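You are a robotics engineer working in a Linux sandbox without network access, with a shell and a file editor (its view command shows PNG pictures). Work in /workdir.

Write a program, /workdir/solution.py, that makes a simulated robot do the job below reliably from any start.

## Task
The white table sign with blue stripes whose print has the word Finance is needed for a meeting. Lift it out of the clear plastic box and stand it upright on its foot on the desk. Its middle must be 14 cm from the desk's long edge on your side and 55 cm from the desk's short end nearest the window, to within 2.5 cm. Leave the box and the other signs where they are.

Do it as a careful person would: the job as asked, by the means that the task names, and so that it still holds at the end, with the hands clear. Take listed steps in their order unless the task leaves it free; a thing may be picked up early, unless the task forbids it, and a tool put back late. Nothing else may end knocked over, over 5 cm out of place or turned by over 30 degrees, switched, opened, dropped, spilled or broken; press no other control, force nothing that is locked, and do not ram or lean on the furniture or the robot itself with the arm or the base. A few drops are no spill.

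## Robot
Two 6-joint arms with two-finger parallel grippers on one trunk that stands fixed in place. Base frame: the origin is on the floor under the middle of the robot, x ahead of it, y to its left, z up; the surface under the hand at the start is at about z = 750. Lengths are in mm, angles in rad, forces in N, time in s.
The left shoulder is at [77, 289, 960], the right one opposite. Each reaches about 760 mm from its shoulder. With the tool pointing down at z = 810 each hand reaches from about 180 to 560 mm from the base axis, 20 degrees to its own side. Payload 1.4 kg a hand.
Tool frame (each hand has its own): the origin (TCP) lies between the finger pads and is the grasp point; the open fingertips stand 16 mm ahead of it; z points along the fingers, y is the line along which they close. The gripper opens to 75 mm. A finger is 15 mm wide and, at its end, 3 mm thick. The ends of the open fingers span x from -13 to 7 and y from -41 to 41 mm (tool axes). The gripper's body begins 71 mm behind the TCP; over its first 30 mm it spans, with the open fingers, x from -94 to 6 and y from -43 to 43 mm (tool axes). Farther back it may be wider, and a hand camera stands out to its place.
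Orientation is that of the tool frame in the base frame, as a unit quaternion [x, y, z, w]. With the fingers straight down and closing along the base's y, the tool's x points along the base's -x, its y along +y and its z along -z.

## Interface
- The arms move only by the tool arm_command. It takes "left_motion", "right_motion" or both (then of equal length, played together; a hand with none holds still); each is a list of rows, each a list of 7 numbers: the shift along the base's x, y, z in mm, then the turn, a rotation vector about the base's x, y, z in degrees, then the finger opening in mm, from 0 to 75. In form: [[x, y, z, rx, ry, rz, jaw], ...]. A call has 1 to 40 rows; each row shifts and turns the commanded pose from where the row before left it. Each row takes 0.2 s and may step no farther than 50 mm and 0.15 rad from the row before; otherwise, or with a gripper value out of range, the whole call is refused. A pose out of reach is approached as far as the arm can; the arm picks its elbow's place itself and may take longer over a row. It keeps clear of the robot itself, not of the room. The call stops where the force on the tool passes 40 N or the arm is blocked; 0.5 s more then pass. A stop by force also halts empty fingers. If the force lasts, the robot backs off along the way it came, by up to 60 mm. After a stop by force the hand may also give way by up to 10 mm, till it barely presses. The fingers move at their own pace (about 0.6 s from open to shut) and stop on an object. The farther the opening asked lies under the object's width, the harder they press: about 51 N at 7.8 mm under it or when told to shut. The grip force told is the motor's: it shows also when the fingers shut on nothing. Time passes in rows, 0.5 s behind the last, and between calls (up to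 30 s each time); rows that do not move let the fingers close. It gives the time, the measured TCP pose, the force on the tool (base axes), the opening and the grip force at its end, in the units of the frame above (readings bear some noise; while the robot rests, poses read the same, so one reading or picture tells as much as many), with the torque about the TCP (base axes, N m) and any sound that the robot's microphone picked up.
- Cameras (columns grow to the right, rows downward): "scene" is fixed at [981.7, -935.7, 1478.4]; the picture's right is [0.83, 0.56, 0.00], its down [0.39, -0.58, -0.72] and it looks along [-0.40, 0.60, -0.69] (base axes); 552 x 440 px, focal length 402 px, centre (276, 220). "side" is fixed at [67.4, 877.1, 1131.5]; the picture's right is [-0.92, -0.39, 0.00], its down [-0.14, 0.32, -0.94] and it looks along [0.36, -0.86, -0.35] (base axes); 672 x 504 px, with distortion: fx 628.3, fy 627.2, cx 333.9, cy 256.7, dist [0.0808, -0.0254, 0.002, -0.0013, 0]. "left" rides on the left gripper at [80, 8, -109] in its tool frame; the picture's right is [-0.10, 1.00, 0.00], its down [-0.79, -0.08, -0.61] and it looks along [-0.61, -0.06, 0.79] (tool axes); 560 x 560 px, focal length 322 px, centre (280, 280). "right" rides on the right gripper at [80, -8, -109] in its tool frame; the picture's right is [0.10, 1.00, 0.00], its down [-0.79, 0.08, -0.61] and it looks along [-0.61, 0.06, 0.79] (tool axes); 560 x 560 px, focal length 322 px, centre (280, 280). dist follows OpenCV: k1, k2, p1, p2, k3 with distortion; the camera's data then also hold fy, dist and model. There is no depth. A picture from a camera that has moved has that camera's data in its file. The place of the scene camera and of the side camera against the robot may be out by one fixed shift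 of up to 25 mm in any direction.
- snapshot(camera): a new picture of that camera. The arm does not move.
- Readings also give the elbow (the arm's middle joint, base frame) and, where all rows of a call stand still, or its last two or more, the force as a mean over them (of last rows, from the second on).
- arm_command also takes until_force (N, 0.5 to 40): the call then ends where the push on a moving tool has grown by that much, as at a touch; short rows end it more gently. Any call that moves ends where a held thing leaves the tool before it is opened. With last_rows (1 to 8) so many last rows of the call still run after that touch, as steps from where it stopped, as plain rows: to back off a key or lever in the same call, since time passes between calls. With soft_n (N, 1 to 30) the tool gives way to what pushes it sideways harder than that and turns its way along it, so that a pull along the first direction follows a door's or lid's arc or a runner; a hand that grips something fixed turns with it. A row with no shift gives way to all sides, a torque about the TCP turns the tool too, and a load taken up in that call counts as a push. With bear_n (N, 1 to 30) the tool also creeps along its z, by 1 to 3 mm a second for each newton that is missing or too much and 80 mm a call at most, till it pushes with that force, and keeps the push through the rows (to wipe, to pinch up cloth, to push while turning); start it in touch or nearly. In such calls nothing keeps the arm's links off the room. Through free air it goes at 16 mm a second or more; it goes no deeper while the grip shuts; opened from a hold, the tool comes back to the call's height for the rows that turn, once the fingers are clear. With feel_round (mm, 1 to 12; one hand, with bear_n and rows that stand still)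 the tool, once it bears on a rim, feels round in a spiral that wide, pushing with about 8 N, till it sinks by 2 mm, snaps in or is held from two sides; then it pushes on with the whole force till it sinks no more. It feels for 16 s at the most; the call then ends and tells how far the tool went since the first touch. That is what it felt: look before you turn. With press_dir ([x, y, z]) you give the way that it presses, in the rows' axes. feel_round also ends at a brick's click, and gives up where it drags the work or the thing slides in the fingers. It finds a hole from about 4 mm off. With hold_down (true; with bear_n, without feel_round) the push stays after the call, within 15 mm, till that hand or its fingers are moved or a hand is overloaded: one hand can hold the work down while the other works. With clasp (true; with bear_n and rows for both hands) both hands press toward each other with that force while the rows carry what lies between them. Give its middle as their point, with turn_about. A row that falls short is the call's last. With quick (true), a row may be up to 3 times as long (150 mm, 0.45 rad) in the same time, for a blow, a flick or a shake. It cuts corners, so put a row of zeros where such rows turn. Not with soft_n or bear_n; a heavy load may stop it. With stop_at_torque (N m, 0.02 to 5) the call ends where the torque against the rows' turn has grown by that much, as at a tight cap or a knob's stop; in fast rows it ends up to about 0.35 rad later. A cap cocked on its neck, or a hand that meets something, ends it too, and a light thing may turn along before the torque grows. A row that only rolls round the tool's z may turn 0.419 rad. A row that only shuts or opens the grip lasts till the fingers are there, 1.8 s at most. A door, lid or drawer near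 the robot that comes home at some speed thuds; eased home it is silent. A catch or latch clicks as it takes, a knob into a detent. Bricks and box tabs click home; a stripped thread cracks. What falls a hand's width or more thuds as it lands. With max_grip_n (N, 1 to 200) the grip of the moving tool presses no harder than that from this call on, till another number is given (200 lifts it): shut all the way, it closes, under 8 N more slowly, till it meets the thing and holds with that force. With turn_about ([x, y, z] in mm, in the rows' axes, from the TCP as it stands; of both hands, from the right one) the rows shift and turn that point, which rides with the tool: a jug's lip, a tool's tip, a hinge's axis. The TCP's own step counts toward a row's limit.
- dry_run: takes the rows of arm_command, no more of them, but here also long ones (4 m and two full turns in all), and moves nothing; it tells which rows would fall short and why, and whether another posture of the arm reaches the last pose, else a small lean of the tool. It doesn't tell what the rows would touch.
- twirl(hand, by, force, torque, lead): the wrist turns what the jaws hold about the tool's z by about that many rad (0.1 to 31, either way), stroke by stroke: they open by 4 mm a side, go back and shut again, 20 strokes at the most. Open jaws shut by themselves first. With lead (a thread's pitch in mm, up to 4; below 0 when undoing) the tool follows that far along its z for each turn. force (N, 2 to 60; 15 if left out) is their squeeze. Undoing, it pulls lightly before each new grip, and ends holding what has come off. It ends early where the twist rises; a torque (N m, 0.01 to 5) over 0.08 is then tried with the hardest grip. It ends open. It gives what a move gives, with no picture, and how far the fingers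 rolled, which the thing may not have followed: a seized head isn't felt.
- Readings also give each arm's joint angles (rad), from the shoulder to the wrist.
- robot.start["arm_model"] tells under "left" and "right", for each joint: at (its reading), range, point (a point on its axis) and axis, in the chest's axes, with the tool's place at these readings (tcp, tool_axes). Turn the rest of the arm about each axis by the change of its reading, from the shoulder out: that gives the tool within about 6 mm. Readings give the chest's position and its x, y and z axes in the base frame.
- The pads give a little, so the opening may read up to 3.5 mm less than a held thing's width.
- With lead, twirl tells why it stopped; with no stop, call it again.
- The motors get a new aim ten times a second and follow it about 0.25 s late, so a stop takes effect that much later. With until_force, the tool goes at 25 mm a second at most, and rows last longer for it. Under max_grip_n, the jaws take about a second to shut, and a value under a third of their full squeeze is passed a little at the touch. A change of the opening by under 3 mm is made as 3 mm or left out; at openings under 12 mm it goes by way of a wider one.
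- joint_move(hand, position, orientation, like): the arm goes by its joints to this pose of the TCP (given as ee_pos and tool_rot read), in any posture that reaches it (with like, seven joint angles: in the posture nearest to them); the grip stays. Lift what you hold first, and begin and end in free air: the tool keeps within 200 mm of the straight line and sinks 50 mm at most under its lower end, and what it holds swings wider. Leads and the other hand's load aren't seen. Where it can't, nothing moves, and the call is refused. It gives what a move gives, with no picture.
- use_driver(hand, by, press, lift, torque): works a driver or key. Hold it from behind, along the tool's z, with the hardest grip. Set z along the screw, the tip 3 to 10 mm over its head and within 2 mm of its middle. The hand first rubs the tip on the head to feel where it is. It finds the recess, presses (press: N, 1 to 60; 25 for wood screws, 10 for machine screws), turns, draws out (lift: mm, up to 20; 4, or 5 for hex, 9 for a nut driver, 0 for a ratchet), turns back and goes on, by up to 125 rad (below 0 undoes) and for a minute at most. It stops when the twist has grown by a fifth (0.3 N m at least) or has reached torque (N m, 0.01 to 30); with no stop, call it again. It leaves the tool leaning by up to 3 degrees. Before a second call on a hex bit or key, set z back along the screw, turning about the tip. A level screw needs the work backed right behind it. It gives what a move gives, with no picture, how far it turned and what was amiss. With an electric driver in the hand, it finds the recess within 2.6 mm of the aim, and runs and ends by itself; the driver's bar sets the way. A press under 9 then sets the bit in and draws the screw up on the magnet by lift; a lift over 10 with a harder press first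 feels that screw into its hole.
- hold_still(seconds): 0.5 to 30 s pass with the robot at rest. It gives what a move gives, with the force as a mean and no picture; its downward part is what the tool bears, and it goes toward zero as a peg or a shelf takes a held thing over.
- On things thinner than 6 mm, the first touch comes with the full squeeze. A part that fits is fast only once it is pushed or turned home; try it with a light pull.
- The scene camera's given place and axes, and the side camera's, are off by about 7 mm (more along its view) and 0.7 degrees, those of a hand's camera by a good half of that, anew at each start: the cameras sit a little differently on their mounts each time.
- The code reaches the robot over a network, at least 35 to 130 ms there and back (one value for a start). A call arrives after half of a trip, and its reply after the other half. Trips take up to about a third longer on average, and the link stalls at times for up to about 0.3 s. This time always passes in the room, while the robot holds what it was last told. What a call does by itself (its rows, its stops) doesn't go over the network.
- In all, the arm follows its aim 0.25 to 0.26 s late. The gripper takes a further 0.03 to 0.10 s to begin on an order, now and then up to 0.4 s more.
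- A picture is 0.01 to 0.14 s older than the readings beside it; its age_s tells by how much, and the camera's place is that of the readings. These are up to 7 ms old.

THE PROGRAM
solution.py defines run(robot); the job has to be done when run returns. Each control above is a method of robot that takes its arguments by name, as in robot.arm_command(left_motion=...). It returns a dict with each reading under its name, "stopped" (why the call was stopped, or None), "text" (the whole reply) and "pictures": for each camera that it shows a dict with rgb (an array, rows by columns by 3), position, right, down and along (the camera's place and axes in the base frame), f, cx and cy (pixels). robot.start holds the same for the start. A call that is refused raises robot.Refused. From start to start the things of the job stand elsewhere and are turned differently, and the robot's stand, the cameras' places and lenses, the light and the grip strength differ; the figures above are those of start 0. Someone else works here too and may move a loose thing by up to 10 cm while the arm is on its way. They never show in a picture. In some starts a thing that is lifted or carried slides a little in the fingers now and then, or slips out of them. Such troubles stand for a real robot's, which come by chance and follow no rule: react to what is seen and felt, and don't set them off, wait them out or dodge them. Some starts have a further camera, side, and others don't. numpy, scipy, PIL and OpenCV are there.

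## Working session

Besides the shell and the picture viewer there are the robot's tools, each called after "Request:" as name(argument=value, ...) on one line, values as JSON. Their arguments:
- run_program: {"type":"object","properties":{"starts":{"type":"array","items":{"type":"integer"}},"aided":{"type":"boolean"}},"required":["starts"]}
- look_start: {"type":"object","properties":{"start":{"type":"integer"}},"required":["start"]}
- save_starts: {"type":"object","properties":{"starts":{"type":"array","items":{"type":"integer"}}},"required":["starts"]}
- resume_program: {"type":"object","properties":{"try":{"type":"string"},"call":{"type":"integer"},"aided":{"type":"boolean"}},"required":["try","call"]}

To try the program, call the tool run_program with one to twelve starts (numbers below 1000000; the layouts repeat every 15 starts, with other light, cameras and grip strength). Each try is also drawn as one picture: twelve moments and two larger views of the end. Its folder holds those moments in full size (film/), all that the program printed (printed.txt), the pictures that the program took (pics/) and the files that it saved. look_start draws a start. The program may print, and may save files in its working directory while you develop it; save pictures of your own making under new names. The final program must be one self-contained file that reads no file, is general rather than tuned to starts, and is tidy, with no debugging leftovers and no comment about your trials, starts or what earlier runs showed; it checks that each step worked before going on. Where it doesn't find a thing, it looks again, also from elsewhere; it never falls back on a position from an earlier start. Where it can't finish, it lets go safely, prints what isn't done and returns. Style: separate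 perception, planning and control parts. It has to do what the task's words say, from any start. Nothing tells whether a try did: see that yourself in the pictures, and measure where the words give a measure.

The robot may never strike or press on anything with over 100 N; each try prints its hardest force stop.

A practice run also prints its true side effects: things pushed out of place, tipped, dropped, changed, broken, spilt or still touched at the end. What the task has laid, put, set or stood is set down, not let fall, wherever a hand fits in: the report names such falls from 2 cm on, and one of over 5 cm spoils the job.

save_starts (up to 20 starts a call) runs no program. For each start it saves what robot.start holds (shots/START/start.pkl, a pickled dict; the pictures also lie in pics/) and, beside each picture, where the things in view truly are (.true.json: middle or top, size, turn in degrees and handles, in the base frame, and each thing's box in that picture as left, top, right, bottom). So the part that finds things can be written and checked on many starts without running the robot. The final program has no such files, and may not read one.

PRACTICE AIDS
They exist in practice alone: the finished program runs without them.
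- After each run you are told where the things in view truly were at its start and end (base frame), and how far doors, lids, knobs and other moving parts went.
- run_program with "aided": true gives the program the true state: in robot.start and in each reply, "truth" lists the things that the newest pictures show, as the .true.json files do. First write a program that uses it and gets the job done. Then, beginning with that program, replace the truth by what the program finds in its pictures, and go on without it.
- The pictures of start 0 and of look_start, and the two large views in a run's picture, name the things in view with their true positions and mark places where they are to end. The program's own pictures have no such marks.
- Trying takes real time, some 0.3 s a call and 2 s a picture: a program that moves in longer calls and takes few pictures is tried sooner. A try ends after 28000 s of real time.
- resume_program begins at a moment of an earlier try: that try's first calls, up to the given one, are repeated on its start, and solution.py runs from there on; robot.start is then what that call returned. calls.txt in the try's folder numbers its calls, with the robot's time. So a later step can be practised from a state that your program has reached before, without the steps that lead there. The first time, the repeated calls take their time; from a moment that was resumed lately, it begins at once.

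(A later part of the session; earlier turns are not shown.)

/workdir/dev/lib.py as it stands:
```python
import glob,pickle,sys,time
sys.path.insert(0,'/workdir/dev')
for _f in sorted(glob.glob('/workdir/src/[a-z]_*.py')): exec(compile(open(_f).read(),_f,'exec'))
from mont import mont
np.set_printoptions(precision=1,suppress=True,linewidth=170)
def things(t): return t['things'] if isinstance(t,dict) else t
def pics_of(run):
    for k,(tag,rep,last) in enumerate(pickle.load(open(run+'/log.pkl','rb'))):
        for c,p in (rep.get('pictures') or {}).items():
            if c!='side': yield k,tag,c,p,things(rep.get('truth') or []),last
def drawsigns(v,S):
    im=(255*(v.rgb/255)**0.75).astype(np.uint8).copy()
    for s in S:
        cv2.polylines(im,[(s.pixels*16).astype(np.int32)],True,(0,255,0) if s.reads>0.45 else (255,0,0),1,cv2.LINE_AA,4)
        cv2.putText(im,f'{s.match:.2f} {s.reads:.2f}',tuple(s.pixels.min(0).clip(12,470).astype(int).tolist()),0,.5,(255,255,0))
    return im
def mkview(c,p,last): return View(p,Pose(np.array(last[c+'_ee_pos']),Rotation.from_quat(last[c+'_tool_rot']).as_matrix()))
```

```bash
cd /workdir; wc src/*.py; cat src/a_head.py src/e_arm.py src/f_plan.py
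```

```text
   98   347  2703 src/a_head.py
  379  2466 20457 src/b_signs.py
  194  1194 10181 src/c_desk.py
   31   238  1795 src/d_box.py
   64   339  3288 src/e_arm.py
  160  1018  7801 src/f_plan.py
  125   688  6014 src/g_control.py
  284  1583 14470 src/h_job.py
 1335  7873 66709 total
"""Lift the Finance table sign out of the clear box and stand it at its place on the desk.

Lengths are in mm and in the robot's base frame unless said otherwise.
The file has four parts: perception, planning, control, and the job itself.
"""
from dataclasses import dataclass
from itertools import product

import cv2
import numpy as np
from scipy.ndimage import map_coordinates
from scipy.optimize import least_squares
from scipy.spatial.transform import Rotation

# The task.
FROM_EDGE, FROM_END, TOLERANCE = 140.0, 550.0, 25.0
DESK_Z = 750.0

# The sign: a printed card in an upright plate on a flat foot.
SIGN_LENGTH, FOOT_WIDTH, FOOT_THICKNESS = 200.0, 50.0, 4.0
CARD_W, CARD_H = 197.0, 95.0
ABOVE_CARD_MIDDLE, BELOW_CARD_MIDDLE = 49.5, 58.0
SIGN_HEIGHT = ABOVE_CARD_MIDDLE + BELOW_CARD_MIDDLE

# The box, by the middle line of its rim.
BOX_WIDTH, BOX_LENGTH, BOX_HEIGHT, BOX_CORNER, RIM_WIDTH = 284.0, 380.0, 141.0, 35.0, 14.0

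UP = np.array([0.0, 0.0, 1.0])


def unit(v):
    return np.asarray(v, float) / np.linalg.norm(v)


def turn(rotvec):
    return Rotation.from_rotvec(rotvec).as_matrix()


def rotvec(matrix):
    return Rotation.from_matrix(matrix).as_rotvec()


def level(azimuth):
    """The horizontal unit vector at this angle (rad) from the base's x."""
    return np.array([np.cos(azimuth), np.sin(azimuth), 0.0])


def azimuth_of(v):
    return float(np.arctan2(v[1], v[0]))


def angle_between(a, b):
    return float(np.arccos(np.clip(unit(a) @ unit(b), -1, 1)))


def wrapped(angle):
    return (angle + np.pi) % (2 * np.pi) - np.pi


def righting(axis):
    """The least turn that makes this axis point up."""
    return np.cross(axis, UP) / np.sinc(angle_between(axis, UP) / np.pi)


def apart(a, b):
    """The distance between two points, seen from above."""
    return float(np.linalg.norm((a - b)[:2]))


@dataclass
class Pose:
    p: np.ndarray
    R: np.ndarray

    def __matmul__(self, other):
        return Pose(self.p + self.R @ other.p, self.R @ other.R)

    @property
    def heading(self):
        return azimuth_of(self.R[:, 0])

    def inverse(self):
        return Pose(-self.R.T @ self.p, self.R.T)

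    def apply(self, points):
        return np.asarray(points, float) @ self.R.T + self.p

    def shifted(self, shift):
        return Pose(self.p + shift, self.R)

    def turned(self, by, about=None):
        """Turned by a rotation vector about a point (its own origin if none is given)."""
        R = turn(by)
        return Pose(self.p if about is None else about + R @ (self.p - about), R @ self.R)

    def toward(self, other, share):
        return Pose(self.p + share * (other.p - self.p), turn(share * rotvec(other.R @ self.R.T)) @ self.R)



# ============================================================================================
# Planning
# ============================================================================================

def tool_axes(heading, tilt, roll=0.0):
    """Fingers down, then tilted toward the heading, then rolled about their own line."""
    return turn(heading * UP) @ turn([0, -tilt, 0]) @ np.diag([-1.0, 1, -1]) @ turn([0, 0, roll])


class Arm:
    """The kinematics of one arm, from the model that the robot gives."""

    LIMIT_MARGIN = 0.04

    def __init__(self, start, hand):
        model = start["arm_model"][hand]
        self.turning = np.flatnonzero(np.ptp(model["range"], axis=1) > 0)
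        chest = Pose(np.array(start["chest position"]), Rotation.from_matrix(np.transpose(start["chest axes"])).as_matrix())
        self.rest = np.array(model["at"])[self.turning]
        self.limits = np.array(model["range"])[self.turning].T
        self.points = chest.apply(np.array(model["point"])[self.turning])
        self.axes = np.array([unit(chest.R @ axis) for axis in np.array(model["axis"])[self.turning]])
        self.tool = chest @ Pose(np.array(model["tcp"]), Rotation.from_matrix(np.transpose(model["tool_axes"])).as_matrix())
        self.base = self.points[0] * [1, 1, 0]

    def _chain(self, joints):
        link, points, axes = Pose(np.zeros(3), np.eye(3)), [], []
        for point, axis, R in zip(self.points, self.axes, turn(self.axes * (joints - self.rest)[:, None])):
            points.append(link.apply(point))
            axes.append(link.R @ axis)
            link = link @ Pose(point - R @ point, R)
        return link @ self.tool, np.array(points), np.array(axes)

    def forward(self, joints):
        return self._chain(joints)[0]

    def nearest(self, target, seed=None, margin=0.0):
        """The joints that bring the tool nearest to the target, and by how much it falls short."""
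        joints = (self.rest if seed is None else seed).copy()
        low, high = self.limits[0] + margin, self.limits[1] - margin
        for _ in range(60):
            tool, points, axes = self._chain(joints)
            error = np.concatenate([target.p - tool.p, 200 * rotvec(target.R @ tool.R.T)])
            jacobian = np.vstack([np.cross(axes, tool.p - points).T, 200 * axes.T])
            step = np.linalg.solve(jacobian.T @ jacobian + 50 * np.eye(len(joints)), jacobian.T @ error)
            moved = np.clip(joints + step * min(1, 0.4 / (np.abs(step).max() + 1e-9)), low, high)
            if np.abs(moved - joints).max() < 2e-4:
                break
            joints = moved
        return joints, float(np.linalg.norm(error))

    def reaches(self, target, spare=0.0):
        """Whether the target is in reach, also when it lies that much farther out."""
        outward = unit((target.p - self.base) * [1, 1, 0])
        return self.nearest(target.shifted(spare * outward), margin=self.LIMIT_MARGIN)[1] < 1.5

    def station(self, azimuth, radius, z, tilt, swing=0.0):
        """A tool pose round the arm's base; swing turns the heading away from straight outward."""
        return Pose(self.base + radius * level(azimuth) + z * UP, tool_axes(azimuth + swing, tilt))

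    def azimuth(self, point):
        return azimuth_of(point - self.base)


def block(*spans):
    """Points that fill a block, about 10 mm apart."""
    return np.array(list(product(*(np.linspace(low, high, int(np.ceil((high - low) / 10)) + 1) for low, high in spans))))


def outside(*excesses):
    """The least distance of points from a solid, given how far they exceed it along its axes."""
    excess = np.column_stack(excesses)
    return float(np.min(np.linalg.norm(np.maximum(excess, 0), axis=1) + np.minimum(excess.max(axis=1), 0)))


# The hand in its tool frame: the gripper's body, its motor, the camera's stalk and the camera.
HAND_BODY = np.vstack([block((-94, 6), (-45, 45), (-101, -71)), block((-76, -12), (-32, 32), (-190, -101)),
                       block((-12, 85), (-15, 15), (-137, -123)), block((80, 106), (-22, 22), (-141, -113))])
HAND = np.vstack([HAND_BODY, block((-13, 7), (-36, 36), (-71, 16))])
SIGN_FOOT = block((-SIGN_LENGTH / 2, SIGN_LENGTH / 2), (-FOOT_WIDTH / 2, FOOT_WIDTH / 2), (0, 0))

SLIDE_ROOM = 45.0  # how far a held sign may sink in the fingers
FOOT_GRIP = 21.0  # from the middle of the foot to the TCP, when the fingertips reach in up to the plate
NEARLY_UPRIGHT = np.radians(34)  # held by its foot, a sign can be righted this far before the hand nears the desk


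@dataclass
class Scene:
    """What one look round has shown. Signs are given by their stands."""

    desk: Pose
    goal: np.ndarray
    sign: Pose
    others: list
    box: Pose

    @property
    def sign_in_box(self):
        return rim_distance(self.box.inverse().apply(self.sign.p)) < 0

    @property
    def sign_lies(self):
        return self.sign.R[2, 2] < 0.5

    @property
    def far_to_go(self):
        return self.sign_in_box or self.sign_lies or apart(self.sign.p, self.goal) > 120

    @property
    def carrying_height(self):
        return BOX_HEIGHT + SLIDE_ROOM + 30 if self.far_to_go else 30.0

    def remeasure(self, stand, arm):
        """Takes the sign's place as this arm measures it from near; what is close to it goes along."""
        shift = (stand.p - self.sign.p) * [1, 1, 0]
        if self.sign_in_box:
            self.box = self.box.shifted(shift)
        if not self.far_to_go:
            self.goal = self.goal + shift
        self.sign = pointing(stand, stand.p - arm.base)

    def clearance(self, points):
        """How far the points stay from the box and from the other signs."""
        local = self.box.inverse().apply(points)
        walls = outside(np.abs(rim_distance(local)) - RIM_WIDTH / 2, local[:, 2] - BOX_HEIGHT)
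        return min([walls] + [sign_clearance(stand, points) for stand in self.others])


def sign_clearance(stand, points):
    x, y, z = stand.inverse().apply(points).T
    return outside(np.abs(x) - SIGN_LENGTH / 2, np.abs(y) - FOOT_WIDTH / 2, z - SIGN_HEIGHT)


def pointing(stand, way):
    """A sign looks the same from both ends: this gives its stand with x leading that way."""
    return stand if stand.R[:, 0] @ (way * [1, 1, 0]) > 0 else Pose(stand.p, stand.R * [-1, -1, 1])


def close_views(arm, stand):
    """Tool poses from which the hand's camera sees the whole card from near, the easiest first."""
    stand = pointing(stand, stand.p - arm.base)
    poses = [stand @ Pose(np.array([-back, side * 55, 235]), tool_axes(-side * np.radians(36), np.radians(26)))
             for back in (75, 110) for side in sorted((1, -1), key=lambda side: side * wrapped(arm.azimuth(stand.p) - stand.heading - 0.2))]
    return [pose for pose in poses if arm.reaches(pose)]


def plan_grip(arm, scene):
    """The tool's pose in the sign's frame, or None: deep, clear of the rim and, if it can be, good for the goal too.

    The fingers close on the two faces of the plate or, if the sign lies, on the half of its foot that sticks up.
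    They lean within the plane of what they hold, which lengthens the reach.
    """
    stand, grips = scene.sign, []
    part, heights = STANDING, SIGN_HEIGHT - np.arange(40, 61, 3)
    if scene.sign_lies:
        part, heights = Pose(FOOT_THICKNESS / 2 * UP, turn([-np.sign(stand.R[2, 1]) * np.pi / 2, 0, 0])), [FOOT_GRIP]
    for tilt, offset in product(range(0, 36, 5), range(0, 66, 5)):
        rated = []
        for height in heights:
            grip = part @ Pose(np.array([-offset, 0, height]), tool_axes(0, np.radians(tilt)))
            points = (stand @ grip).apply(HAND)
            room = min(scene.clearance(points), sign_clearance(stand, points[:len(HAND_BODY)]))
            rated.append((2 * min(room, 11) - height - 0.15 * offset - 0.1 * tilt, room, grip))
        grips.append(max(rated, key=lambda entry: entry[0]))
    grips = [grip for _, room, grip in sorted(grips, key=lambda entry: -entry[0]) if room > 4]
    needs = [(stand, 10), (stand.shifted(scene.carrying_height * UP), 0)]
    if not scene.sign_lies:
        needs += [(stand_at(scene.goal + 30 * UP, arm.azimuth(scene.goal)), spare) for spare in (0, 25)]
    for count in range(len(needs), 0, -1):
        for grip in grips:
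            if all(arm.reaches(place @ grip, spare) for place, spare in needs[count - 1::-1]):
                return grip
    return None


def plan_place(arm, scene, grip):
    """The stand nearest to the goal at which this grip can set the sign down with room to spare, or None."""
    rest, least_room = STANDING, 22
    outward = scene.sign.heading - arm.azimuth(scene.sign.p)
    if scene.sign_lies:
        rest, least_room = tipped(-np.sign(scene.sign.R[2, 1]) * NEARLY_UPRIGHT), 60
        outward = -azimuth_of((rest @ grip).R[:, 2])
    points = rest.apply(np.vstack([grip.apply(HAND), SIGN_FOOT, CARD_ON_STAND.apply(SIGN_CORNERS)]))
    for shift in sorted(block((-160, 160), (-160, 160), (0, 0)), key=np.linalg.norm):
        spot, rated = scene.goal + shift, []
        for swing in np.radians(np.arange(-40, 41, 5)):
            stand = stand_at(spot, arm.azimuth(spot) + outward + swing)
            room = scene.clearance(stand.apply(points))
            if min(room, scene.desk.inverse().apply(stand.apply(SIGN_FOOT))[:, 0].min()) > least_room:
                rated.append((min(room, least_room + 43) - 30 * abs(swing), stand @ rest))
        for _, stand in sorted(rated, key=lambda entry: -entry[0]):
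            if arm.reaches(stand @ grip, 10):
                return stand
    return None


def grip_after_slide(hand, grip, seen):
    """The grip once the sign has turned in the fingers and sunk as seen; from afar, only these two are measured well."""
    stand = hand @ grip.inverse()
    stand = stand.turned(rotvec(stand.R.T @ seen.R)[1] * stand.R[:, 1], about=hand.p)
    return stand.shifted(((seen @ CARD_ON_STAND).p - (stand @ CARD_ON_STAND).p) * UP).inverse() @ hand


def plan_way_back(scene, taken, grip):
    """Two tool poses just over where the sign was taken: for the sign as it now hangs, and once it has tipped level."""
    hanging, home = ((stand @ CARD_ON_STAND).apply(SIGN_CORNERS) for stand in (taken @ grip.inverse(), scene.sign))
    low, high = home.min(axis=0) - hanging.min(axis=0), home.max(axis=0) - hanging.max(axis=0)
    return taken.shifted([*(low + high)[:2] / 2, low[2] + 20]), Pose((scene.sign @ grip).p + 20 * UP, taken.R)


def within_reach(arm, target):
    """The target, drawn toward the arm's base as far as it has to be."""
    inward = unit((arm.base - target.p) * [1, 1, 0])
    poses = (target.shifted(distance * inward) for distance in range(0, 120, 5))
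    return next((pose for pose in poses if arm.reaches(pose)), target)


def leaned_into_reach(arm, target):
    """The target, with the fingers leaning away from the arm's base as far as they have to."""
    axis = level(arm.azimuth(target.p) - np.pi / 2)
    poses = (target.turned(angle * axis) for angle in np.radians(np.arange(0, 60, 3)))
    return next((pose for pose in poses if arm.reaches(pose)), target)
```

```bash
cd /workdir; cat src/g_control.py src/h_job.py; cat dev/mk.sh dev/sab.py dev/tail.py
```

```text
# ============================================================================================
# Control
# ============================================================================================

class Setback(Exception):
    """A step didn't work; the job goes on with a fresh look at the desk."""


class Hands:
    """Moves the arms. Each move starts from the measured pose, which takes out the joints' sag."""

    ROW_TURN, MAX_ROWS = 0.13, 40

    def __init__(self, robot):
        self.robot, self.readings = robot, robot.start
        self.arms = {hand: Arm(robot.start, hand) for hand in ("left", "right")}
        self.jaw = {hand: min(75.0, robot.start[hand + "_width"]) for hand in self.arms}

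    def pose(self, hand):
        return Pose(np.array(self.readings[hand + "_ee_pos"]), Rotation.from_quat(self.readings[hand + "_tool_rot"]).as_matrix())

    def width(self, hand):
        return self.readings[hand + "_width"]

    def force(self, hand):
        return np.array(self.readings[hand + "_force"])

    def look(self, hand):
        return View(self.robot.snapshot(camera=hand)["pictures"][hand], self.pose(hand))

    def _play(self, paths, **options):
        """Runs the hands along lists of poses of equal length; tells why it stopped, if it did."""
        rows = {hand + "_motion": [[*(b.p - a.p).tolist(), *np.degrees(rotvec(b.R @ a.R.T)).tolist(), float(self.jaw[hand])]
                                   for a, b in zip(path, path[1:])] for hand, path in paths.items()}
        for first in range(0, max(map(len, rows.values())), self.MAX_ROWS):
            part = {name: motion[first:first + self.MAX_ROWS] for name, motion in rows.items()}
            self.readings = self.robot.arm_command(**part, **options)
            if self.readings["stopped"]:
                break
        return self.readings["stopped"]

    def _glide(self, curves, row_length, **options):
        """Follows curves (functions from 0..1 to a pose) with a soft start and a soft stop."""
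        count = 2
        while True:
            shares = np.linspace(0, 1, count + 1)
            paths = {hand: [curve(s * s * (3 - 2 * s)) for s in shares] for hand, curve in curves.items()}
            excess = max(max(np.linalg.norm(b.p - a.p) / row_length, np.linalg.norm(rotvec(b.R @ a.R.T)) / self.ROW_TURN)
                         for path in paths.values() for a, b in zip(path, path[1:]))
            if excess <= 1:
                return self._play({hand: path + path[-1:] for hand, path in paths.items()}, **options)
            count = max(count + 1, int(count * excess))

    def _by_joints(self, hand, target):
        arm = self.arms[hand]
        start, _ = arm.nearest(self.pose(hand), np.array(self.readings[hand + "_joint angles"])[arm.turning])
        end, _ = arm.nearest(target, start, arm.LIMIT_MARGIN)
        return lambda share: arm.forward(start + share * (end - start))

    def travel(self, row_length=45.0, **targets):
        """Takes one or both hands through free air, by ways that their joints allow."""
        return self._glide({hand: self._by_joints(hand, target) for hand, target in targets.items()}, row_length)

    def straight(self, hand, target, row_length=25.0, **options):
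        start = self.pose(hand)
        return self._glide({hand: lambda share: start.toward(target, share)}, row_length, **options)

    def swing(self, hand, azimuth):
        """Turns the arm at its base alone, so that the other joints keep their errors."""
        start, arm = self.pose(hand), self.arms[hand]
        angle = azimuth - arm.azimuth(start.p)
        return self._glide({hand: lambda share: start.turned(share * angle * UP, about=arm.base)}, 45.0)

    def set_jaw(self, hand, width):
        self.jaw[hand] = width
        self._play({hand: [self.pose(hand)] * 4})

    def let_go(self, hand):
        """Opens the fingers and draws them back along their own line, off what is between them."""
        self.set_jaw(hand, max(self.jaw[hand], 55.0))
        pose = self.pose(hand)
        self.straight(hand, pose.shifted(-100 * pose.R[:, 2]))

    def tip_upright(self, hand):
        """Lets go of the foot of a sign that rests on its far edge; going back, the upper finger presses it flat."""
        self.set_jaw(hand, 13.0)
        pose = self.pose(hand)
        back = -unit(pose.R[:, 2] * [1, 1, 0])
        path = [pose.shifted(away * back - down * UP) for away, down in ((0, 0), (0, 6), (0, 12), (6, 14), (12, 14), (20, 14), (30, 12), (45, 5), (60, -10))]
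        self._play({hand: path + path[-1:]})

    def holds(self, hand):
        return self.jaw[hand] == 0 and 1.5 < self.width(hand) < 9

    def nudge(self, hand, shift):
        """One short step of the commanded pose, and time to settle."""
        start = self.pose(hand)
        return self._play({hand: [start] + [start.shifted(shift)] * 2})

    def lower_through_free_air(self, hand, target):
        """Tells whether the hand got there. Friction may hold it back once; a thing in the way does so twice."""
        for _ in range(2):
            if self.straight(hand, target, 15, until_force=15):
                return False
            if self.pose(hand).p[2] < target.p[2] + 9:
                return True
        return False

    def lower_to_touch(self, hand, step=5.0):
        """Lowers what is held in steps till the soft arm no longer follows and feels a push from below.

        The last steps are taken back, so that the hand doesn't sink when the fingers open.
        """
        heights = [self.pose(hand).p[2]]
        while self.holds(hand) and heights[-1] > DESK_Z + 10 and len(heights) < 60:
            stopped = self.nudge(hand, -step * UP)
            heights.append(self.pose(hand).p[2])
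            push = self.force(hand)[2]
            stalled = len(heights) > 4 and heights[-3] - heights[-1] < 0.7 * step
            if stopped or push > 7 or stalled and push > 2:
                self.nudge(hand, 2 * step * UP)
                return True
        return False


# ============================================================================================
# The job
# ============================================================================================

# Postures to look round in: radius, height, tilt and swing of the tool, and the azimuths of the base (degrees).
LOOKOUTS = {
    "left": [(335, 1070, 26, -52, (17, -10)), (300, 1070, 22, 40, (-40, -18, 5)), (290, 1070, 20, -35, (45, 20, -5, -30))],
    "right": [(220, 1040, 13, 0, (35, 10, -15, -35, -55)), (205, 1060, 15, 0, (45, 22, 0, -22, -42, -62))],
}
OUT_OF_THE_WAY = np.radians(-55)  # the right arm's azimuth while the left hand carries
TRAVEL_Z = 1020.0
GOOD_ENOUGH = 0.55 * TOLERANCE
ROUNDS = 4


class Scout:
    """Takes the hands' cameras to where they see, and keeps what is known from one look to the next."""

    def __init__(self, hands):
        self.hands, self.finder = hands, SignFinder()
        self.desk_survey = self.desk = None
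        self.box = None
        self.last_place = None
        self.ruled_out = []

    def raise_hands(self):
        """Takes the hands up over everything, and shuts the fingers so that they hide little."""
        hands = self.hands
        for hand, arm in hands.arms.items():
            pose = hands.pose(hand)
            if pose.p[2] < TRAVEL_Z - 25:
                hands.straight(hand, within_reach(arm, pose.shifted((TRAVEL_Z - pose.p[2]) * UP)), 40)
            hands.jaw[hand] = 0.0

    def sweep(self, hand, lookout):
        """Takes pictures while the arm turns at its base; gives their survey and the signs in them."""
        (radius, z, *angles), azimuths = lookout[:4], np.radians(lookout[4])
        arm, views = self.hands.arms[hand], []
        if self.hands.travel(**{hand: arm.station(azimuths[0], radius, z, *np.radians(angles))}):
            raise Setback(f"the {hand} hand was stopped on its way to look round")
        for azimuth in azimuths:
            if views:
                self.hands.swing(hand, azimuth)
            views.append(self.hands.look(hand))
        expected = self.last_place and self.last_place @ CARD_ON_STAND
        signs = [sign for view in views for sign in self.finder.find(view, expected) if sign.standing or sign.lying]
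        borders = [line for view in views for line in desk_borders(view)] if hand == "right" else []
        return Survey(arm.base).add(views, signs, borders), signs

    def likeliest(self, survey, signs):
        """The sighting most likely to be of the wanted sign, or None."""
        def likelihood(sign):
            place = survey.locate(sign).p
            if any(apart(place, other) < 60 for other in self.ruled_out):
                return 0
            known = self.last_place is not None and apart(place, self.last_place.p) < 70
            return sign.reads + 0.25 * known - max(0.0, 0.8 - sign.visible) - 0.1 * (sign.area < 2500)

        best = max(signs, key=likelihood, default=None)
        return best if best is not None and likelihood(best) > 0.52 else None

    def look_round(self):
        """Finds the desk, the box and the signs, from further places as long as one of them is missing."""
        self.raise_hands()
        left, left_signs = self.sweep("left", LOOKOUTS["left"][0])
        for lookout in LOOKOUTS["right"]:
            right, right_signs = self.sweep("right", lookout)
            if right.knows_desk:
                break
        else:
            raise Setback("the desk's edge and end were not found")
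        self.desk_survey, self.desk = right, right.desk
        sighting = self.likeliest(right, right_signs) if self.box else None
        sign = right.stand_of(sighting) if sighting else None
        if sign is not None and rim_distance(self.box.inverse().apply(sign.p)) < 0:
            sign = None
        others = right.all_stands()
        for lookout in LOOKOUTS["left"]:
            if lookout is not LOOKOUTS["left"][0]:
                left, left_signs = self.sweep("left", lookout)
            others += [stand for stand in left.all_stands() if all(apart(stand.p, other.p) > 120 for other in others)]
            sighting = self.likeliest(left, left_signs)
            if sign is None and sighting:
                sign = left.stand_of(sighting)
            if sign is not None:
                self.box = find_box(left, (self.box or sign).p, 160, 0.6 if self.box else 0.42) or self.box
                if self.box:
                    return Scene(right.desk, right.goal, sign, [other for other in others if apart(other.p, sign.p) > 100], self.box)
        raise Setback("the sign was not found" if sign is None else "the box was not found")

    def measure(self, hand, poses, stand):
        """Reads and measures the standing sign from the first of the poses that shows it; gives the sighting and its survey."""
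        for pose in poses:
            if self.hands.travel(**{hand: pose}):
                raise Setback(f"the {hand} hand was stopped on its way to the sign")
            view = self.hands.look(hand)
            signs = [sign for sign in self.finder.find(view, stand @ CARD_ON_STAND) if sign.standing]
            sign = max((sign for sign in signs if sign.wanted), key=lambda sign: sign.merit, default=None)
            if sign:
                survey = Survey(self.hands.arms[hand].base).add([view], [sign])
                if apart(survey.stand_of(sign).p, stand.p) > 40:
                    self.last_place = survey.stand_of(sign)
                    raise Setback("the sign is no longer where it was seen")
                return sign, survey
            if any(apart(sign.pose.p, stand.p) < 40 and sign.match > 0.88 and sign.visible > 0.8 and sign.reads < 0.45 for sign in signs):
                self.ruled_out.append(stand.p)
                raise Setback("the sign that was looked at is another one")
        raise Setback("the sign could not be read from near")

    def look_at_held(self, expected, asides):
        """The true stand of the sign that the left hand holds, or None; the right hand looks past it by these angles."""
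        guesses = [expected @ Pose(np.array([0, aside, -20 - 80 * abs(pitch)]), turn([0, pitch, 0])) @ CARD_ON_STAND
                   for aside in (-25, 0, 25) for pitch in (-0.1, 0.05, 0.2, 0.35, 0.5, 0.65, 0.8)]
        survey, arm = self.desk_survey, self.hands.arms["right"]
        for aside in np.radians(asides):
            self.hands.swing("right", arm.azimuth(expected.p) - aside)
            view = self.hands.look("right")
            survey.add([view], [], list(desk_borders(view)))
            sign = self.finder.follow(view, [survey.correction(view).inverse() @ guess for guess in guesses])
            if sign and sign.reads > 0.5 and sign.lean < 1.1:
                seen = self.desk @ survey.desk.inverse() @ survey.locate(sign) @ CARD_ON_STAND.inverse()
                if np.linalg.norm(seen.p - expected.p) < 170:
                    return pointing(seen, expected.R[:, 0])
        return None


class Move:
    """One hand takes the sign once and sets it down upright, at its place or as near to that as it can."""

    def __init__(self, scout, scene):
        self.scout, self.scene, self.hands = scout, scene, scout.hands
        self.hand = "left" if scene.sign.p[1] > 0 else "right"
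        self.arm = self.hands.arms[self.hand]
        self.tool_error = np.eye(3)  # the turn by which the hand truly differs from its readings
        self.grip = self.place = self.taken = None

    @property
    def pose(self):
        return self.hands.pose(self.hand)

    def pick_up(self):
        """Plans grip and place, measures from near, comes down in stages and grips."""
        hands, hand, arm, scene = self.hands, self.hand, self.arm, self.scene
        scene.remeasure(scene.sign, arm)
        if not scene.sign_lies:
            survey = self.measure(close_views(arm, scene.sign)[:3])
            if scene.sign_in_box:
                scene.box = find_box(survey, scene.box.p, 45, 0.33) or scene.box
        self.grip = plan_grip(arm, scene)
        self.place = self.grip and plan_place(arm, scene, self.grip)
        if self.place is None:
            raise Setback("no grip was found that takes the sign to its place")
        if scene.sign_lies:
            hands.travel(**{hand: within_reach(arm, self.over_grip(200))})
        else:
            side = 1 if hand == "left" else -1
            self.measure([within_reach(arm, self.over_grip(120, side * aside)) for aside in (60, -75, 90)])
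        hands.jaw[hand] = 62.0
        if hands.straight(hand, self.over_grip(110)) or not all(
                hands.lower_through_free_air(hand, self.over_grip(height)) for height in (70, 38, 12, 0)):
            raise Setback("the hand met something on its way down")
        hands.set_jaw(hand, 0.0)
        self.taken, self.scout.last_place = self.pose, scene.sign
        if not hands.holds(hand):
            hands.let_go(hand)
            raise Setback("the fingers did not get hold of the sign")

    def measure(self, poses):
        sign, survey = self.scout.measure(self.hand, poses, self.scene.sign)
        self.scene.remeasure(survey.stand_of(sign), self.arm)
        self.tool_error = survey.correction(sign.view).R
        return survey

    def over_grip(self, height, aside=0.0):
        pose = self.scene.sign @ self.grip
        return Pose(pose.p + height * UP + aside * pose.R[:, 1], self.tool_error.T @ pose.R)

    def set_down(self):
        """Brings the held sign to its place; tells whether it was felt to rest there before the fingers opened."""
        try:
            self.lift()
            if self.scene.far_to_go:
                self.carry()
            else:
                self.shift()
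        except Setback:
            self.put_back()
            raise
        self.scout.last_place = self.place
        rests = self.hands.lower_to_touch(self.hand)
        if self.scene.sign_lies and rests:
            self.hands.tip_upright(self.hand)
        self.hands.let_go(self.hand)
        return rests

    def go(self, target, row_length=25.0, by_joints=False):
        """Moves the held sign, and checks that it has come along freely."""
        hands, hand = self.hands, self.hand
        stopped = hands.travel(row_length, **{hand: target}) if by_joints else hands.straight(hand, target, row_length)
        if not hands.holds(hand):
            raise Setback("the sign slipped out of the fingers")
        if stopped:
            raise Setback("the sign met something on its way")

    def watch(self, asides):
        """The stand of the held sign as the other hand sees it, or None."""
        if self.hand == "right" or self.scene.sign_lies:
            return None
        return self.scout.look_at_held(self.pose @ self.grip.inverse(), asides)

    def lift(self):
        """Lifts the sign straight up; one that has slid to the fingertips is not carried any farther."""
        hands, height, width = self.hands, self.scene.carrying_height, self.hands.width(self.hand)
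        for share in (0.3, 1) if self.scene.far_to_go else (1,):
            self.go(leaned_into_reach(self.arm, self.taken.shifted(share * height * UP)))
        seen = self.watch((29, 34, 24))
        if seen is not None:
            self.grip = grip_after_slide(self.pose, self.grip, seen)
        elif hands.width(self.hand) < width - 0.45 and not self.scene.sign_lies:
            self.grip = self.grip.shifted((SIGN_HEIGHT + 10 - self.grip.p[2]) * UP)
        if self.grip.p[2] > SIGN_HEIGHT - 3 or seen is not None and angle_between(seen.R[:, 2], UP) > 0.3:
            raise Setback("the sign has slid to the fingertips")

    def shift(self):
        """Moves the sign a short way just over the desk."""
        stand = self.scene.sign
        target = self.taken.turned(wrapped(self.place.heading - stand.heading) * UP, about=stand.p)
        for _ in range(2):
            self.go(target.shifted(self.scene.carrying_height * UP + (self.place.p - stand.p) * [1, 1, 0]))

    def carry(self):
        """Carries the sign high over everything and brings it level just over its place."""
        arm, place = self.arm, self.place
        if self.hand == "left":
            self.hands.swing("right", OUT_OF_THE_WAY)
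        for stand in (self.scene.sign, place):
            self.go(within_reach(arm, stand.shifted((self.scene.carrying_height + 40) * UP) @ self.grip), 35, by_joints=True)
        self.scout.last_place = place
        self.go(within_reach(arm, place.shifted(140 * UP) @ self.grip))
        for height in (45, 18):
            seen = self.watch((21, 28, 35))
            if seen is not None:
                self.grip = seen.inverse() @ self.pose
            elif not self.scene.sign_lies:
                break
            self.go(within_reach(arm, place.shifted(height * UP) @ self.grip), 15)

    def put_back(self):
        """Takes a sign that is still held back to where it came from, and lets go."""
        hands, hand = self.hands, self.hand
        hanging, level = plan_way_back(self.scene, self.taken, self.grip)
        top = self.taken.p[2] + self.scene.carrying_height
        raised = [leaned_into_reach(self.arm, pose.shifted((top - pose.p[2]) * UP)) for pose in (self.pose, hanging)]
        for target in raised + [hanging, level]:
            if not hands.holds(hand) or hands.straight(hand, target, 15):
                break
        else:
            self.scout.last_place = self.scene.sign
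        hands.lower_to_touch(hand)
        hands.let_go(hand)


def run(robot):
    """Looks round, moves the sign and looks again, till the sign has been set down where it should stand."""
    scout, was_set_down = Scout(Hands(robot)), False
    for rounds_left in range(ROUNDS, -1, -1):
        try:
            scene = scout.look_round()
            miss = apart(scene.sign.p, scene.goal)
            state = f"the sign {'lies' if scene.sign_lies else 'stands'} {miss:.0f} mm from its place"
            if was_set_down and not scene.sign_lies and miss < (GOOD_ENOUGH if rounds_left > ROUNDS // 2 else 0.8 * TOLERANCE):
                print(f"Done: {state}.")
                return
            if rounds_left:
                move = Move(scout, scene)
                move.pick_up()
                was_set_down = False
                was_set_down = move.set_down()
        except (Setback, robot.Refused) as setback:
            state = str(setback)
            print(f"Setback: {state}.")
    print(f"Not done: {state}.")
#!/bin/sh
# mk.sh [modes] [seed]
cd /workdir; cat src/[a-z]_*.py dev/rec.py dev/sab.py dev/tail.py > solution.py; echo "MODES='$1'.split(); SEED=${2:-0}" >> solution.py; python -c "import solution" ; rm -f dbg.txt

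def sabotage(r):
    rng=np.random.default_rng(int(abs(sum(r.start['left_ee_pos'])+sum(r.start['right_ee_pos']))*10)+SEED)
    if not MODES: return
    mode=MODES[rng.integers(len(MODES))]; done=[]
    dbg('SABOTAGE',mode)
    def once(cls,name,f):
        g=getattr(cls,name)
        def h(s,*a,**k):
            if done: return g(s,*a,**k)
            done.append(1); return f(s,g,*a,**k)
        setattr(cls,name,h)
    def topple(m):
        H,h=m.hands,m.hand; side=rng.choice([-1,1]); p=m.pose
        st=p@m.grip.inverse(); H.straight(h,p.shifted(45*UP)); 
        t=p.turned(side*.85*st.R[:,0],about=p.p).shifted(20*UP)
        if not m.arm.reaches(t): t=p.turned(-side*.85*st.R[:,0],about=p.p).shifted(20*UP)
        H.straight(h,t.shifted(25*UP)); H.straight(h,t); H.set_jaw(h,75.); q=m.pose; H.straight(h,q.shifted(-55*q.R[:,2]+30*UP),15)
        H.straight(h,Pose(m.pose.p+60*UP,p.R)); m.scout.last_place=st
        raise Setback('TOPPLED')
    if mode=='box':
        def f(m,g): topple(m)
        once(Move,'set_down',f)
    if mode=='desk':
        def f(m,g):
            for _ in range(200):
                pl=stand_at(m.scene.goal+[rng.uniform(-30,100),rng.uniform(-30,100),0],m.place.heading+rng.uniform(-.9,.9))
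                if m.arm.reaches(pl@m.grip,10) and m.scene.clearance(pl.apply(block((-100,100),(-130,130),(0,0))))>15: m.place=pl; break
            m.lift(); m.carry(); m.hands.lower_to_touch(m.hand); topple(m)
        once(Move,'set_down',f)
    if mode=='shallow':
        def f(m,g):
            H,h=m.hands,m.hand; H.set_jaw(h,20.); H.straight(h,m.pose.shifted((SIGN_HEIGHT-m.grip.p[2]+rng.uniform(5,15))*UP)); H.set_jaw(h,0.); g(m)
        once(Move,'lift',f)
    if mode=='pivot':
        def f(m,g,a):
            H,h=m.hands,m.hand
            for n in (6,4,3,2,1.5,1):
                H._play({h:[m.pose]*3},max_grip_n=n)
                v=m.scout.look_at_held(m.pose@m.grip.inverse(),a)
                if v is None or angle_between(v.R[:,2],UP)>.3: break
            H._play({h:[m.pose]*4},max_grip_n=200); return g(m,a)
        once(Move,'watch',f)
    if mode=='drop':
        def f(m,g):
            H,h=m.hands,m.hand; H.swing('right',OUT_OF_THE_WAY)
            m.go(within_reach(m.arm,m.scene.sign.shifted((m.scene.carrying_height+40)*UP)@m.grip),35,True)
            c=H._by_joints(h,within_reach(m.arm,m.place.shifted((m.scene.carrying_height+40)*UP)@m.grip))
            P=[c(s*s*(3-2*s)) for s in np.linspace(0,1,13)]; k=rng.integers(0,12)
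            H.readings=r.arm_command(**{h+'_motion':[[*(b.p-a.p).tolist(),*np.degrees(rotvec(b.R@a.R.T)).tolist(),0. if i<k else 7.] for i,(a,b) in enumerate(zip(P,P[1:]))]})
            H.set_jaw(h,20.); m.scout.last_place=m.place; H.let_go(h); raise Setback(f'DROPPED {k}')
        once(Move,'carry',f)
_run=run
def _body(r):
    global print
    r.Refused=r.r.Refused
    def print(*a): dbg('PRINT',*a); _b.print(*a)
    def spy(obj,name,fmt):
        f=getattr(obj,name) if not isinstance(obj,dict) else obj[name]
        def g(*a,**k):
            o=f(*a,**k)
            try: dbg('    >>',name,fmt(o,*a))
            except Exception as e: dbg('    >>',name,'?',o is None)
            return o
        if isinstance(obj,dict): obj[name]=g
        else: setattr(obj,name,g)
    P=lambda p:None if p is None else f'{p.p} h{np.degrees(p.heading):.0f} up{np.degrees(p.R[:2,2])}'
    spy(Scout,'look_round',lambda s,*a:f'goal {s.goal} sign {P(s.sign)} box {P(s.box)} others {[o.p[:2] for o in s.others]}')
    spy(Scout,'measure',lambda o,*a:f'{P(o[1].stand_of(o[0]))} err {np.degrees(rotvec(o[1].correction(o[0].view).R))} m{o[0].match:.2f} r{o[0].reads:.2f}')
    spy(globals(),'find_box',lambda o,*a:P(o))
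    spy(Scout,'look_at_held',lambda o,*a:P(o))
    spy(SignFinder,'find',lambda o,*a:' '.join(f'[{s.pose.p} l{np.degrees(s.lean):.0f} m{s.match:.2f} r{s.reads:.2f} v{s.visible:.1f} a{s.area:.0f}]' for s in o if s.match>.7 or s.reads>.35))
    spy(globals(),'plan_grip',lambda g,*a:f'off {-g.p[0]:.0f} depth {SIGN_HEIGHT-g.p[2]:.0f} tilt {np.degrees(np.arcsin(g.R[0,2])):.0f}')
    spy(globals(),'grip_after_slide',lambda g,*a:f'grip {g.p} {np.degrees(g.R[:,2])}')
    spy(globals(),'plan_place',lambda o,*a:P(o))
    spy(Hands,'lower_to_touch',lambda o,*a:o)
    sabotage(r)
    _run(r)
run=recorded(_body)
```

```bash
cd /workdir; cat dev/t_plan.py; cat dev/t_reach.py; cat dev/sum.py; cat dev/d.sh; cat dev/rec.py
```

```text
from lib import *
st=pickle.load(open('../shots/0/start.pkl','rb'));L,R=Arm(st,'left'),Arm(st,'right')
lay=[(390,-200,569,74),(340,-200,519,240),(390,-150,472,221),(340,-150,519,328),(440,-250,619,244),(390,-200,569,132),(340,-250,519,214),(390,-150,521,221),(390,-200,569,238),(340,-150,519,340),(340,-250,519,73),(340,-200,519,95),(390,-150,569,185),(390,-250,569,197),(440,-250,619,217)]
rng=np.random.default_rng(1)
def plan(sc):
    A=L if sc.sign.p[1]>0 else R; sc.remeasure(sc.sign,A); t=time.time()
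    gr=plan_grip(A,sc)
    if gr is None: return 'NOGRIP',None
    pl=plan_place(A,sc,gr)
    tilt=np.degrees(np.arcsin(gr.R[0,2]))
    o=f"{'LR'[A is R]} off {-gr.p[0]:.0f} z {gr.p[2]:.0f} tilt {tilt:.0f} room {sc.clearance((sc.sign@gr).apply(HAND)):.0f} lift {int(A.reaches(sc.sign.shifted(sc.carrying_height*UP)@gr))}"
    if not sc.sign_lies: o+=f' v{len(close_views(A,sc.sign))}'
    if pl is None: return o+' NOPLACE',None
    return o+f" -> {(pl.p-sc.goal)[:2].round()} h{np.degrees(pl.heading):.0f} low {(pl@gr).apply(HAND_BODY)[:,2].min()-750:.0f} {time.time()-t:.0f}s",pl
for k,(gx,gy,bx,by) in enumerate(lay):
    g=np.array([gx,gy,750.]);b=np.array([bx,by,750.])
    mk=lambda s:Scene(stand_at(g-[140,550,0],0),g,s,[stand_at(b+[-123,-643,0],-.1),stand_at(b+[192,-451,0],-1.17)],stand_at(b,0))
    if 's' in sys.argv[1]: print(k,plan(mk(stand_at(b,0)))[0])
    cases=[]
    if 'b' in sys.argv[1]: cases+=[stand_at(b,np.pi*(k%2))@LYING]
    while 'd' in sys.argv[1]:
        s=stand_at(g+[rng.uniform(-50,150),rng.uniform(-50,200),0],rng.uniform(-np.pi,np.pi))@LYING
        if mk(s).clearance((s@CARD_ON_STAND).apply(block((-100,100),(-58,50),(0,0))))>10 and not mk(s).sign_in_box: cases.append(s);break
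    for s in cases:
        o,pl=plan(mk(s)); print(k,'lying',s.p[:2].round(),f'{np.degrees(s.heading):.0f}',o,'|',plan(mk(stand_at([*pl.p[:2],750],pl.heading)))[0] if pl else '')
from lib import *
import re; Z=915
for run in sorted(sum((glob.glob(f'../runs/{a}*') for a in sys.argv[1:]),[])):
    o=[];mx=999
    for k,(tag,rep,last) in enumerate(pickle.load(open(run+'/log.pkl','rb'))):
        if 'left_ee_pos' not in rep: continue
        for h in('left','right'):
            B=Pose(np.array(rep[h+'_ee_pos']),Rotation.from_quat(rep[h+'_tool_rot']).as_matrix()).apply(HAND_BODY)
            if (B[:,2]<Z).any(): mx=min(mx,B[B[:,2]<Z,0].min())
        m=re.search(r'(left|right) hand out of reach.*?\(row \d+: (.*?); short by ([\d.]+) mm and ([\d.]+)',rep['text'])
        if m: o.append(f"{k}:{'/'.join(tag.split('/')[-2:])} {m[1][0]} {m[2][:26]} {m[3]} {m[4]}")
    print(run[8:],f'{mx:.0f}',*o,sep=' | ')
import sys,re,glob,pickle,numpy as np
from scipy.spatial.transform import Rotation
np.set_printoptions(precision=0,suppress=True,linewidth=200)
G=[(390,-200),(340,-200),(390,-150),(340,-150),(440,-250),(390,-200),(340,-250),(390,-150),(390,-200),(340,-150),(340,-250),(340,-200),(390,-150),(390,-250),(440,-250)]
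num=lambda s:np.array(list(map(float,re.findall(r'-?\d+\.?\d*',s))))
for run in sorted(sum((glob.glob(f'/workdir/runs/{a}*') for a in sys.argv[1:]),[]),key=lambda r:(r.split('/')[-1][:3],int(r.split('start')[1]))):
    g=np.array(G[int(run.split('start')[1])%15]);L=open(run+'/dbg.txt').read().split('\n');out=[];S=None;z0=None
    for l in L:
        m=re.search(r'\| S \[(.*?)\] y(\S+) t(\S+) foot(\d+)',l)
        if m: S=num(m[1]);tilt=m[3];foot=m[4]
        a=re.search(r' at \[(.*?)\]',l)
        if 'plan_grip' in l: out.append('g'+'/'.join(re.findall(r'-?\d+',l)))
        if m and a and 'pick_up/set_jaw' in l: z0=num(a[1])[2]-S[2]; out.append(f'dz{z0:.0f}')
        if m and a and re.search(r'(go|put_back)/(straight|travel)' if 'let_go' not in l else 'xxx',l) and z0 is not None: out.append(f'{num(a[1])[2]-S[2]-z0:.0f}t{tilt}f{int(foot)-750}')
        if m and 'let_go/set_jaw' in l: out.append(f'rel{S[:2]-g}')
        if '>> grip_after' in l: out.append('W'+l.split('grip ')[1].split(']')[0].replace('[','').replace('  ',' ').strip().replace(' ',','))
        if 'SABOTAGE' in l: out.append(l)
        if 'look_at_held' in l and '>>' in l and 'None' in l: out.append('BLIND')
        if 'look_round goal' in l:
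            n=num(l.split('goal')[1].split(' h')[0]);out.append(f'| seen{n[3:5]-n[:2]}' if len(out) else '')
        if l.startswith('PRINT Set') or l.startswith('PRINT Not') or 'Traceback' in l: out.append(l[6:60].upper())
    print(run.split('/')[-1],*out)
#!/bin/sh
# short view of a run's log
grep -v "snapshot\|sweep .* t \|sweep/\|>> find \|swing" /workdir/runs/$1/dbg.txt | sed 's/_body\///; s/run\///; s/set_down\///; s/g\///g; s/others.*//; s/up\[0. 0.\]//g; s/lower_to_touch\///; s/\/straight//; s/  */ /g; s/\[ /[/g' | cut -c1-${2:-170}

# ---- development only
import pickle as _pickle, builtins as _b, time as _time
np.set_printoptions(precision=1,suppress=True,linewidth=170)
_dbg=open('dbg.txt','w')
def dbg(*a): _b.print(*a,file=_dbg,flush=True)
class Rec:
    def __init__(s,robot):
        s.r=robot; s.start=robot.start; s.last=robot.start; s.log=[('start',robot.start,robot.start)]; s.tag=''; s.n=0; s.at=None; s.truth=robot.start.get('truth')
    def __getattr__(s,name):
        def call(**kw):
            import sys
            f=sys._getframe(1); names=[]
            while f and f.f_code.co_name!='run': names.append(f.f_code.co_name); f=f.f_back
            tag=s.tag or '/'.join(n for n in names[::-1] if not n.startswith('_') and n not in('call','<listcomp>','job'))
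            rep=getattr(s.r,name)(**kw); s.n+=1
            if 'left_ee_pos' in rep: s.last=rep
            if rep.get('truth'): s.truth=rep['truth']
            s.log.append((tag,rep,s.last))
            if name=='arm_command':
                for h in('left','right'):
                    if h+'_motion' in kw:
                        m=np.array(kw[h+'_motion'])
                        dbg(f'{s.n:3d}',tag,h[0],'t',rep['time'],'n',len(m),'d',m[:,:3].sum(0),'at',np.array(rep[h+'_ee_pos']),'F',rep[h+'_force'],'w',rep[h+'_width'],rep['stopped'] or '','REACH' if 'out of reach' in rep['text'] else '',s.sign())
            else: dbg(f'{s.n:3d}',tag,name,kw)
            return rep
        return call
    def sign(s):
        if not s.truth: return ''
        T=s.truth['things'] if isinstance(s.truth,dict) else s.truth
        if s.at is None:
            b=[t for t in T if t['name']=='clear storage box']
            if not b: return ''
            s.at=np.array(b[0]['centre']); s.others=[np.array(t['centre']) for t in T if t['name']=='table sign' and np.linalg.norm(s.at-t['centre'])>150]
        S=[t for t in T if t['name']=='table sign' and all(np.linalg.norm(o-t['centre'])>8 for o in s.others)]
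        if not S: return ''
        t=min(S,key=lambda t:np.linalg.norm(s.at-t['centre'])); s.at=np.array(t['centre'])
        return f"| S {np.array(t['centre'])} y{t['yaw']:.0f} t{t['tilt']} foot{t['foot_top_z'][0]:.0f}"
    def save(s): _pickle.dump(s.log,open('log.pkl','wb'))

def recorded(body):
    def run(robot):
        r=Rec(robot)
        try: body(r)
        except Exception as e:
            import traceback; dbg(traceback.format_exc()); _b.print('CRASH',repr(e))
        finally: r.save()
    return run
```

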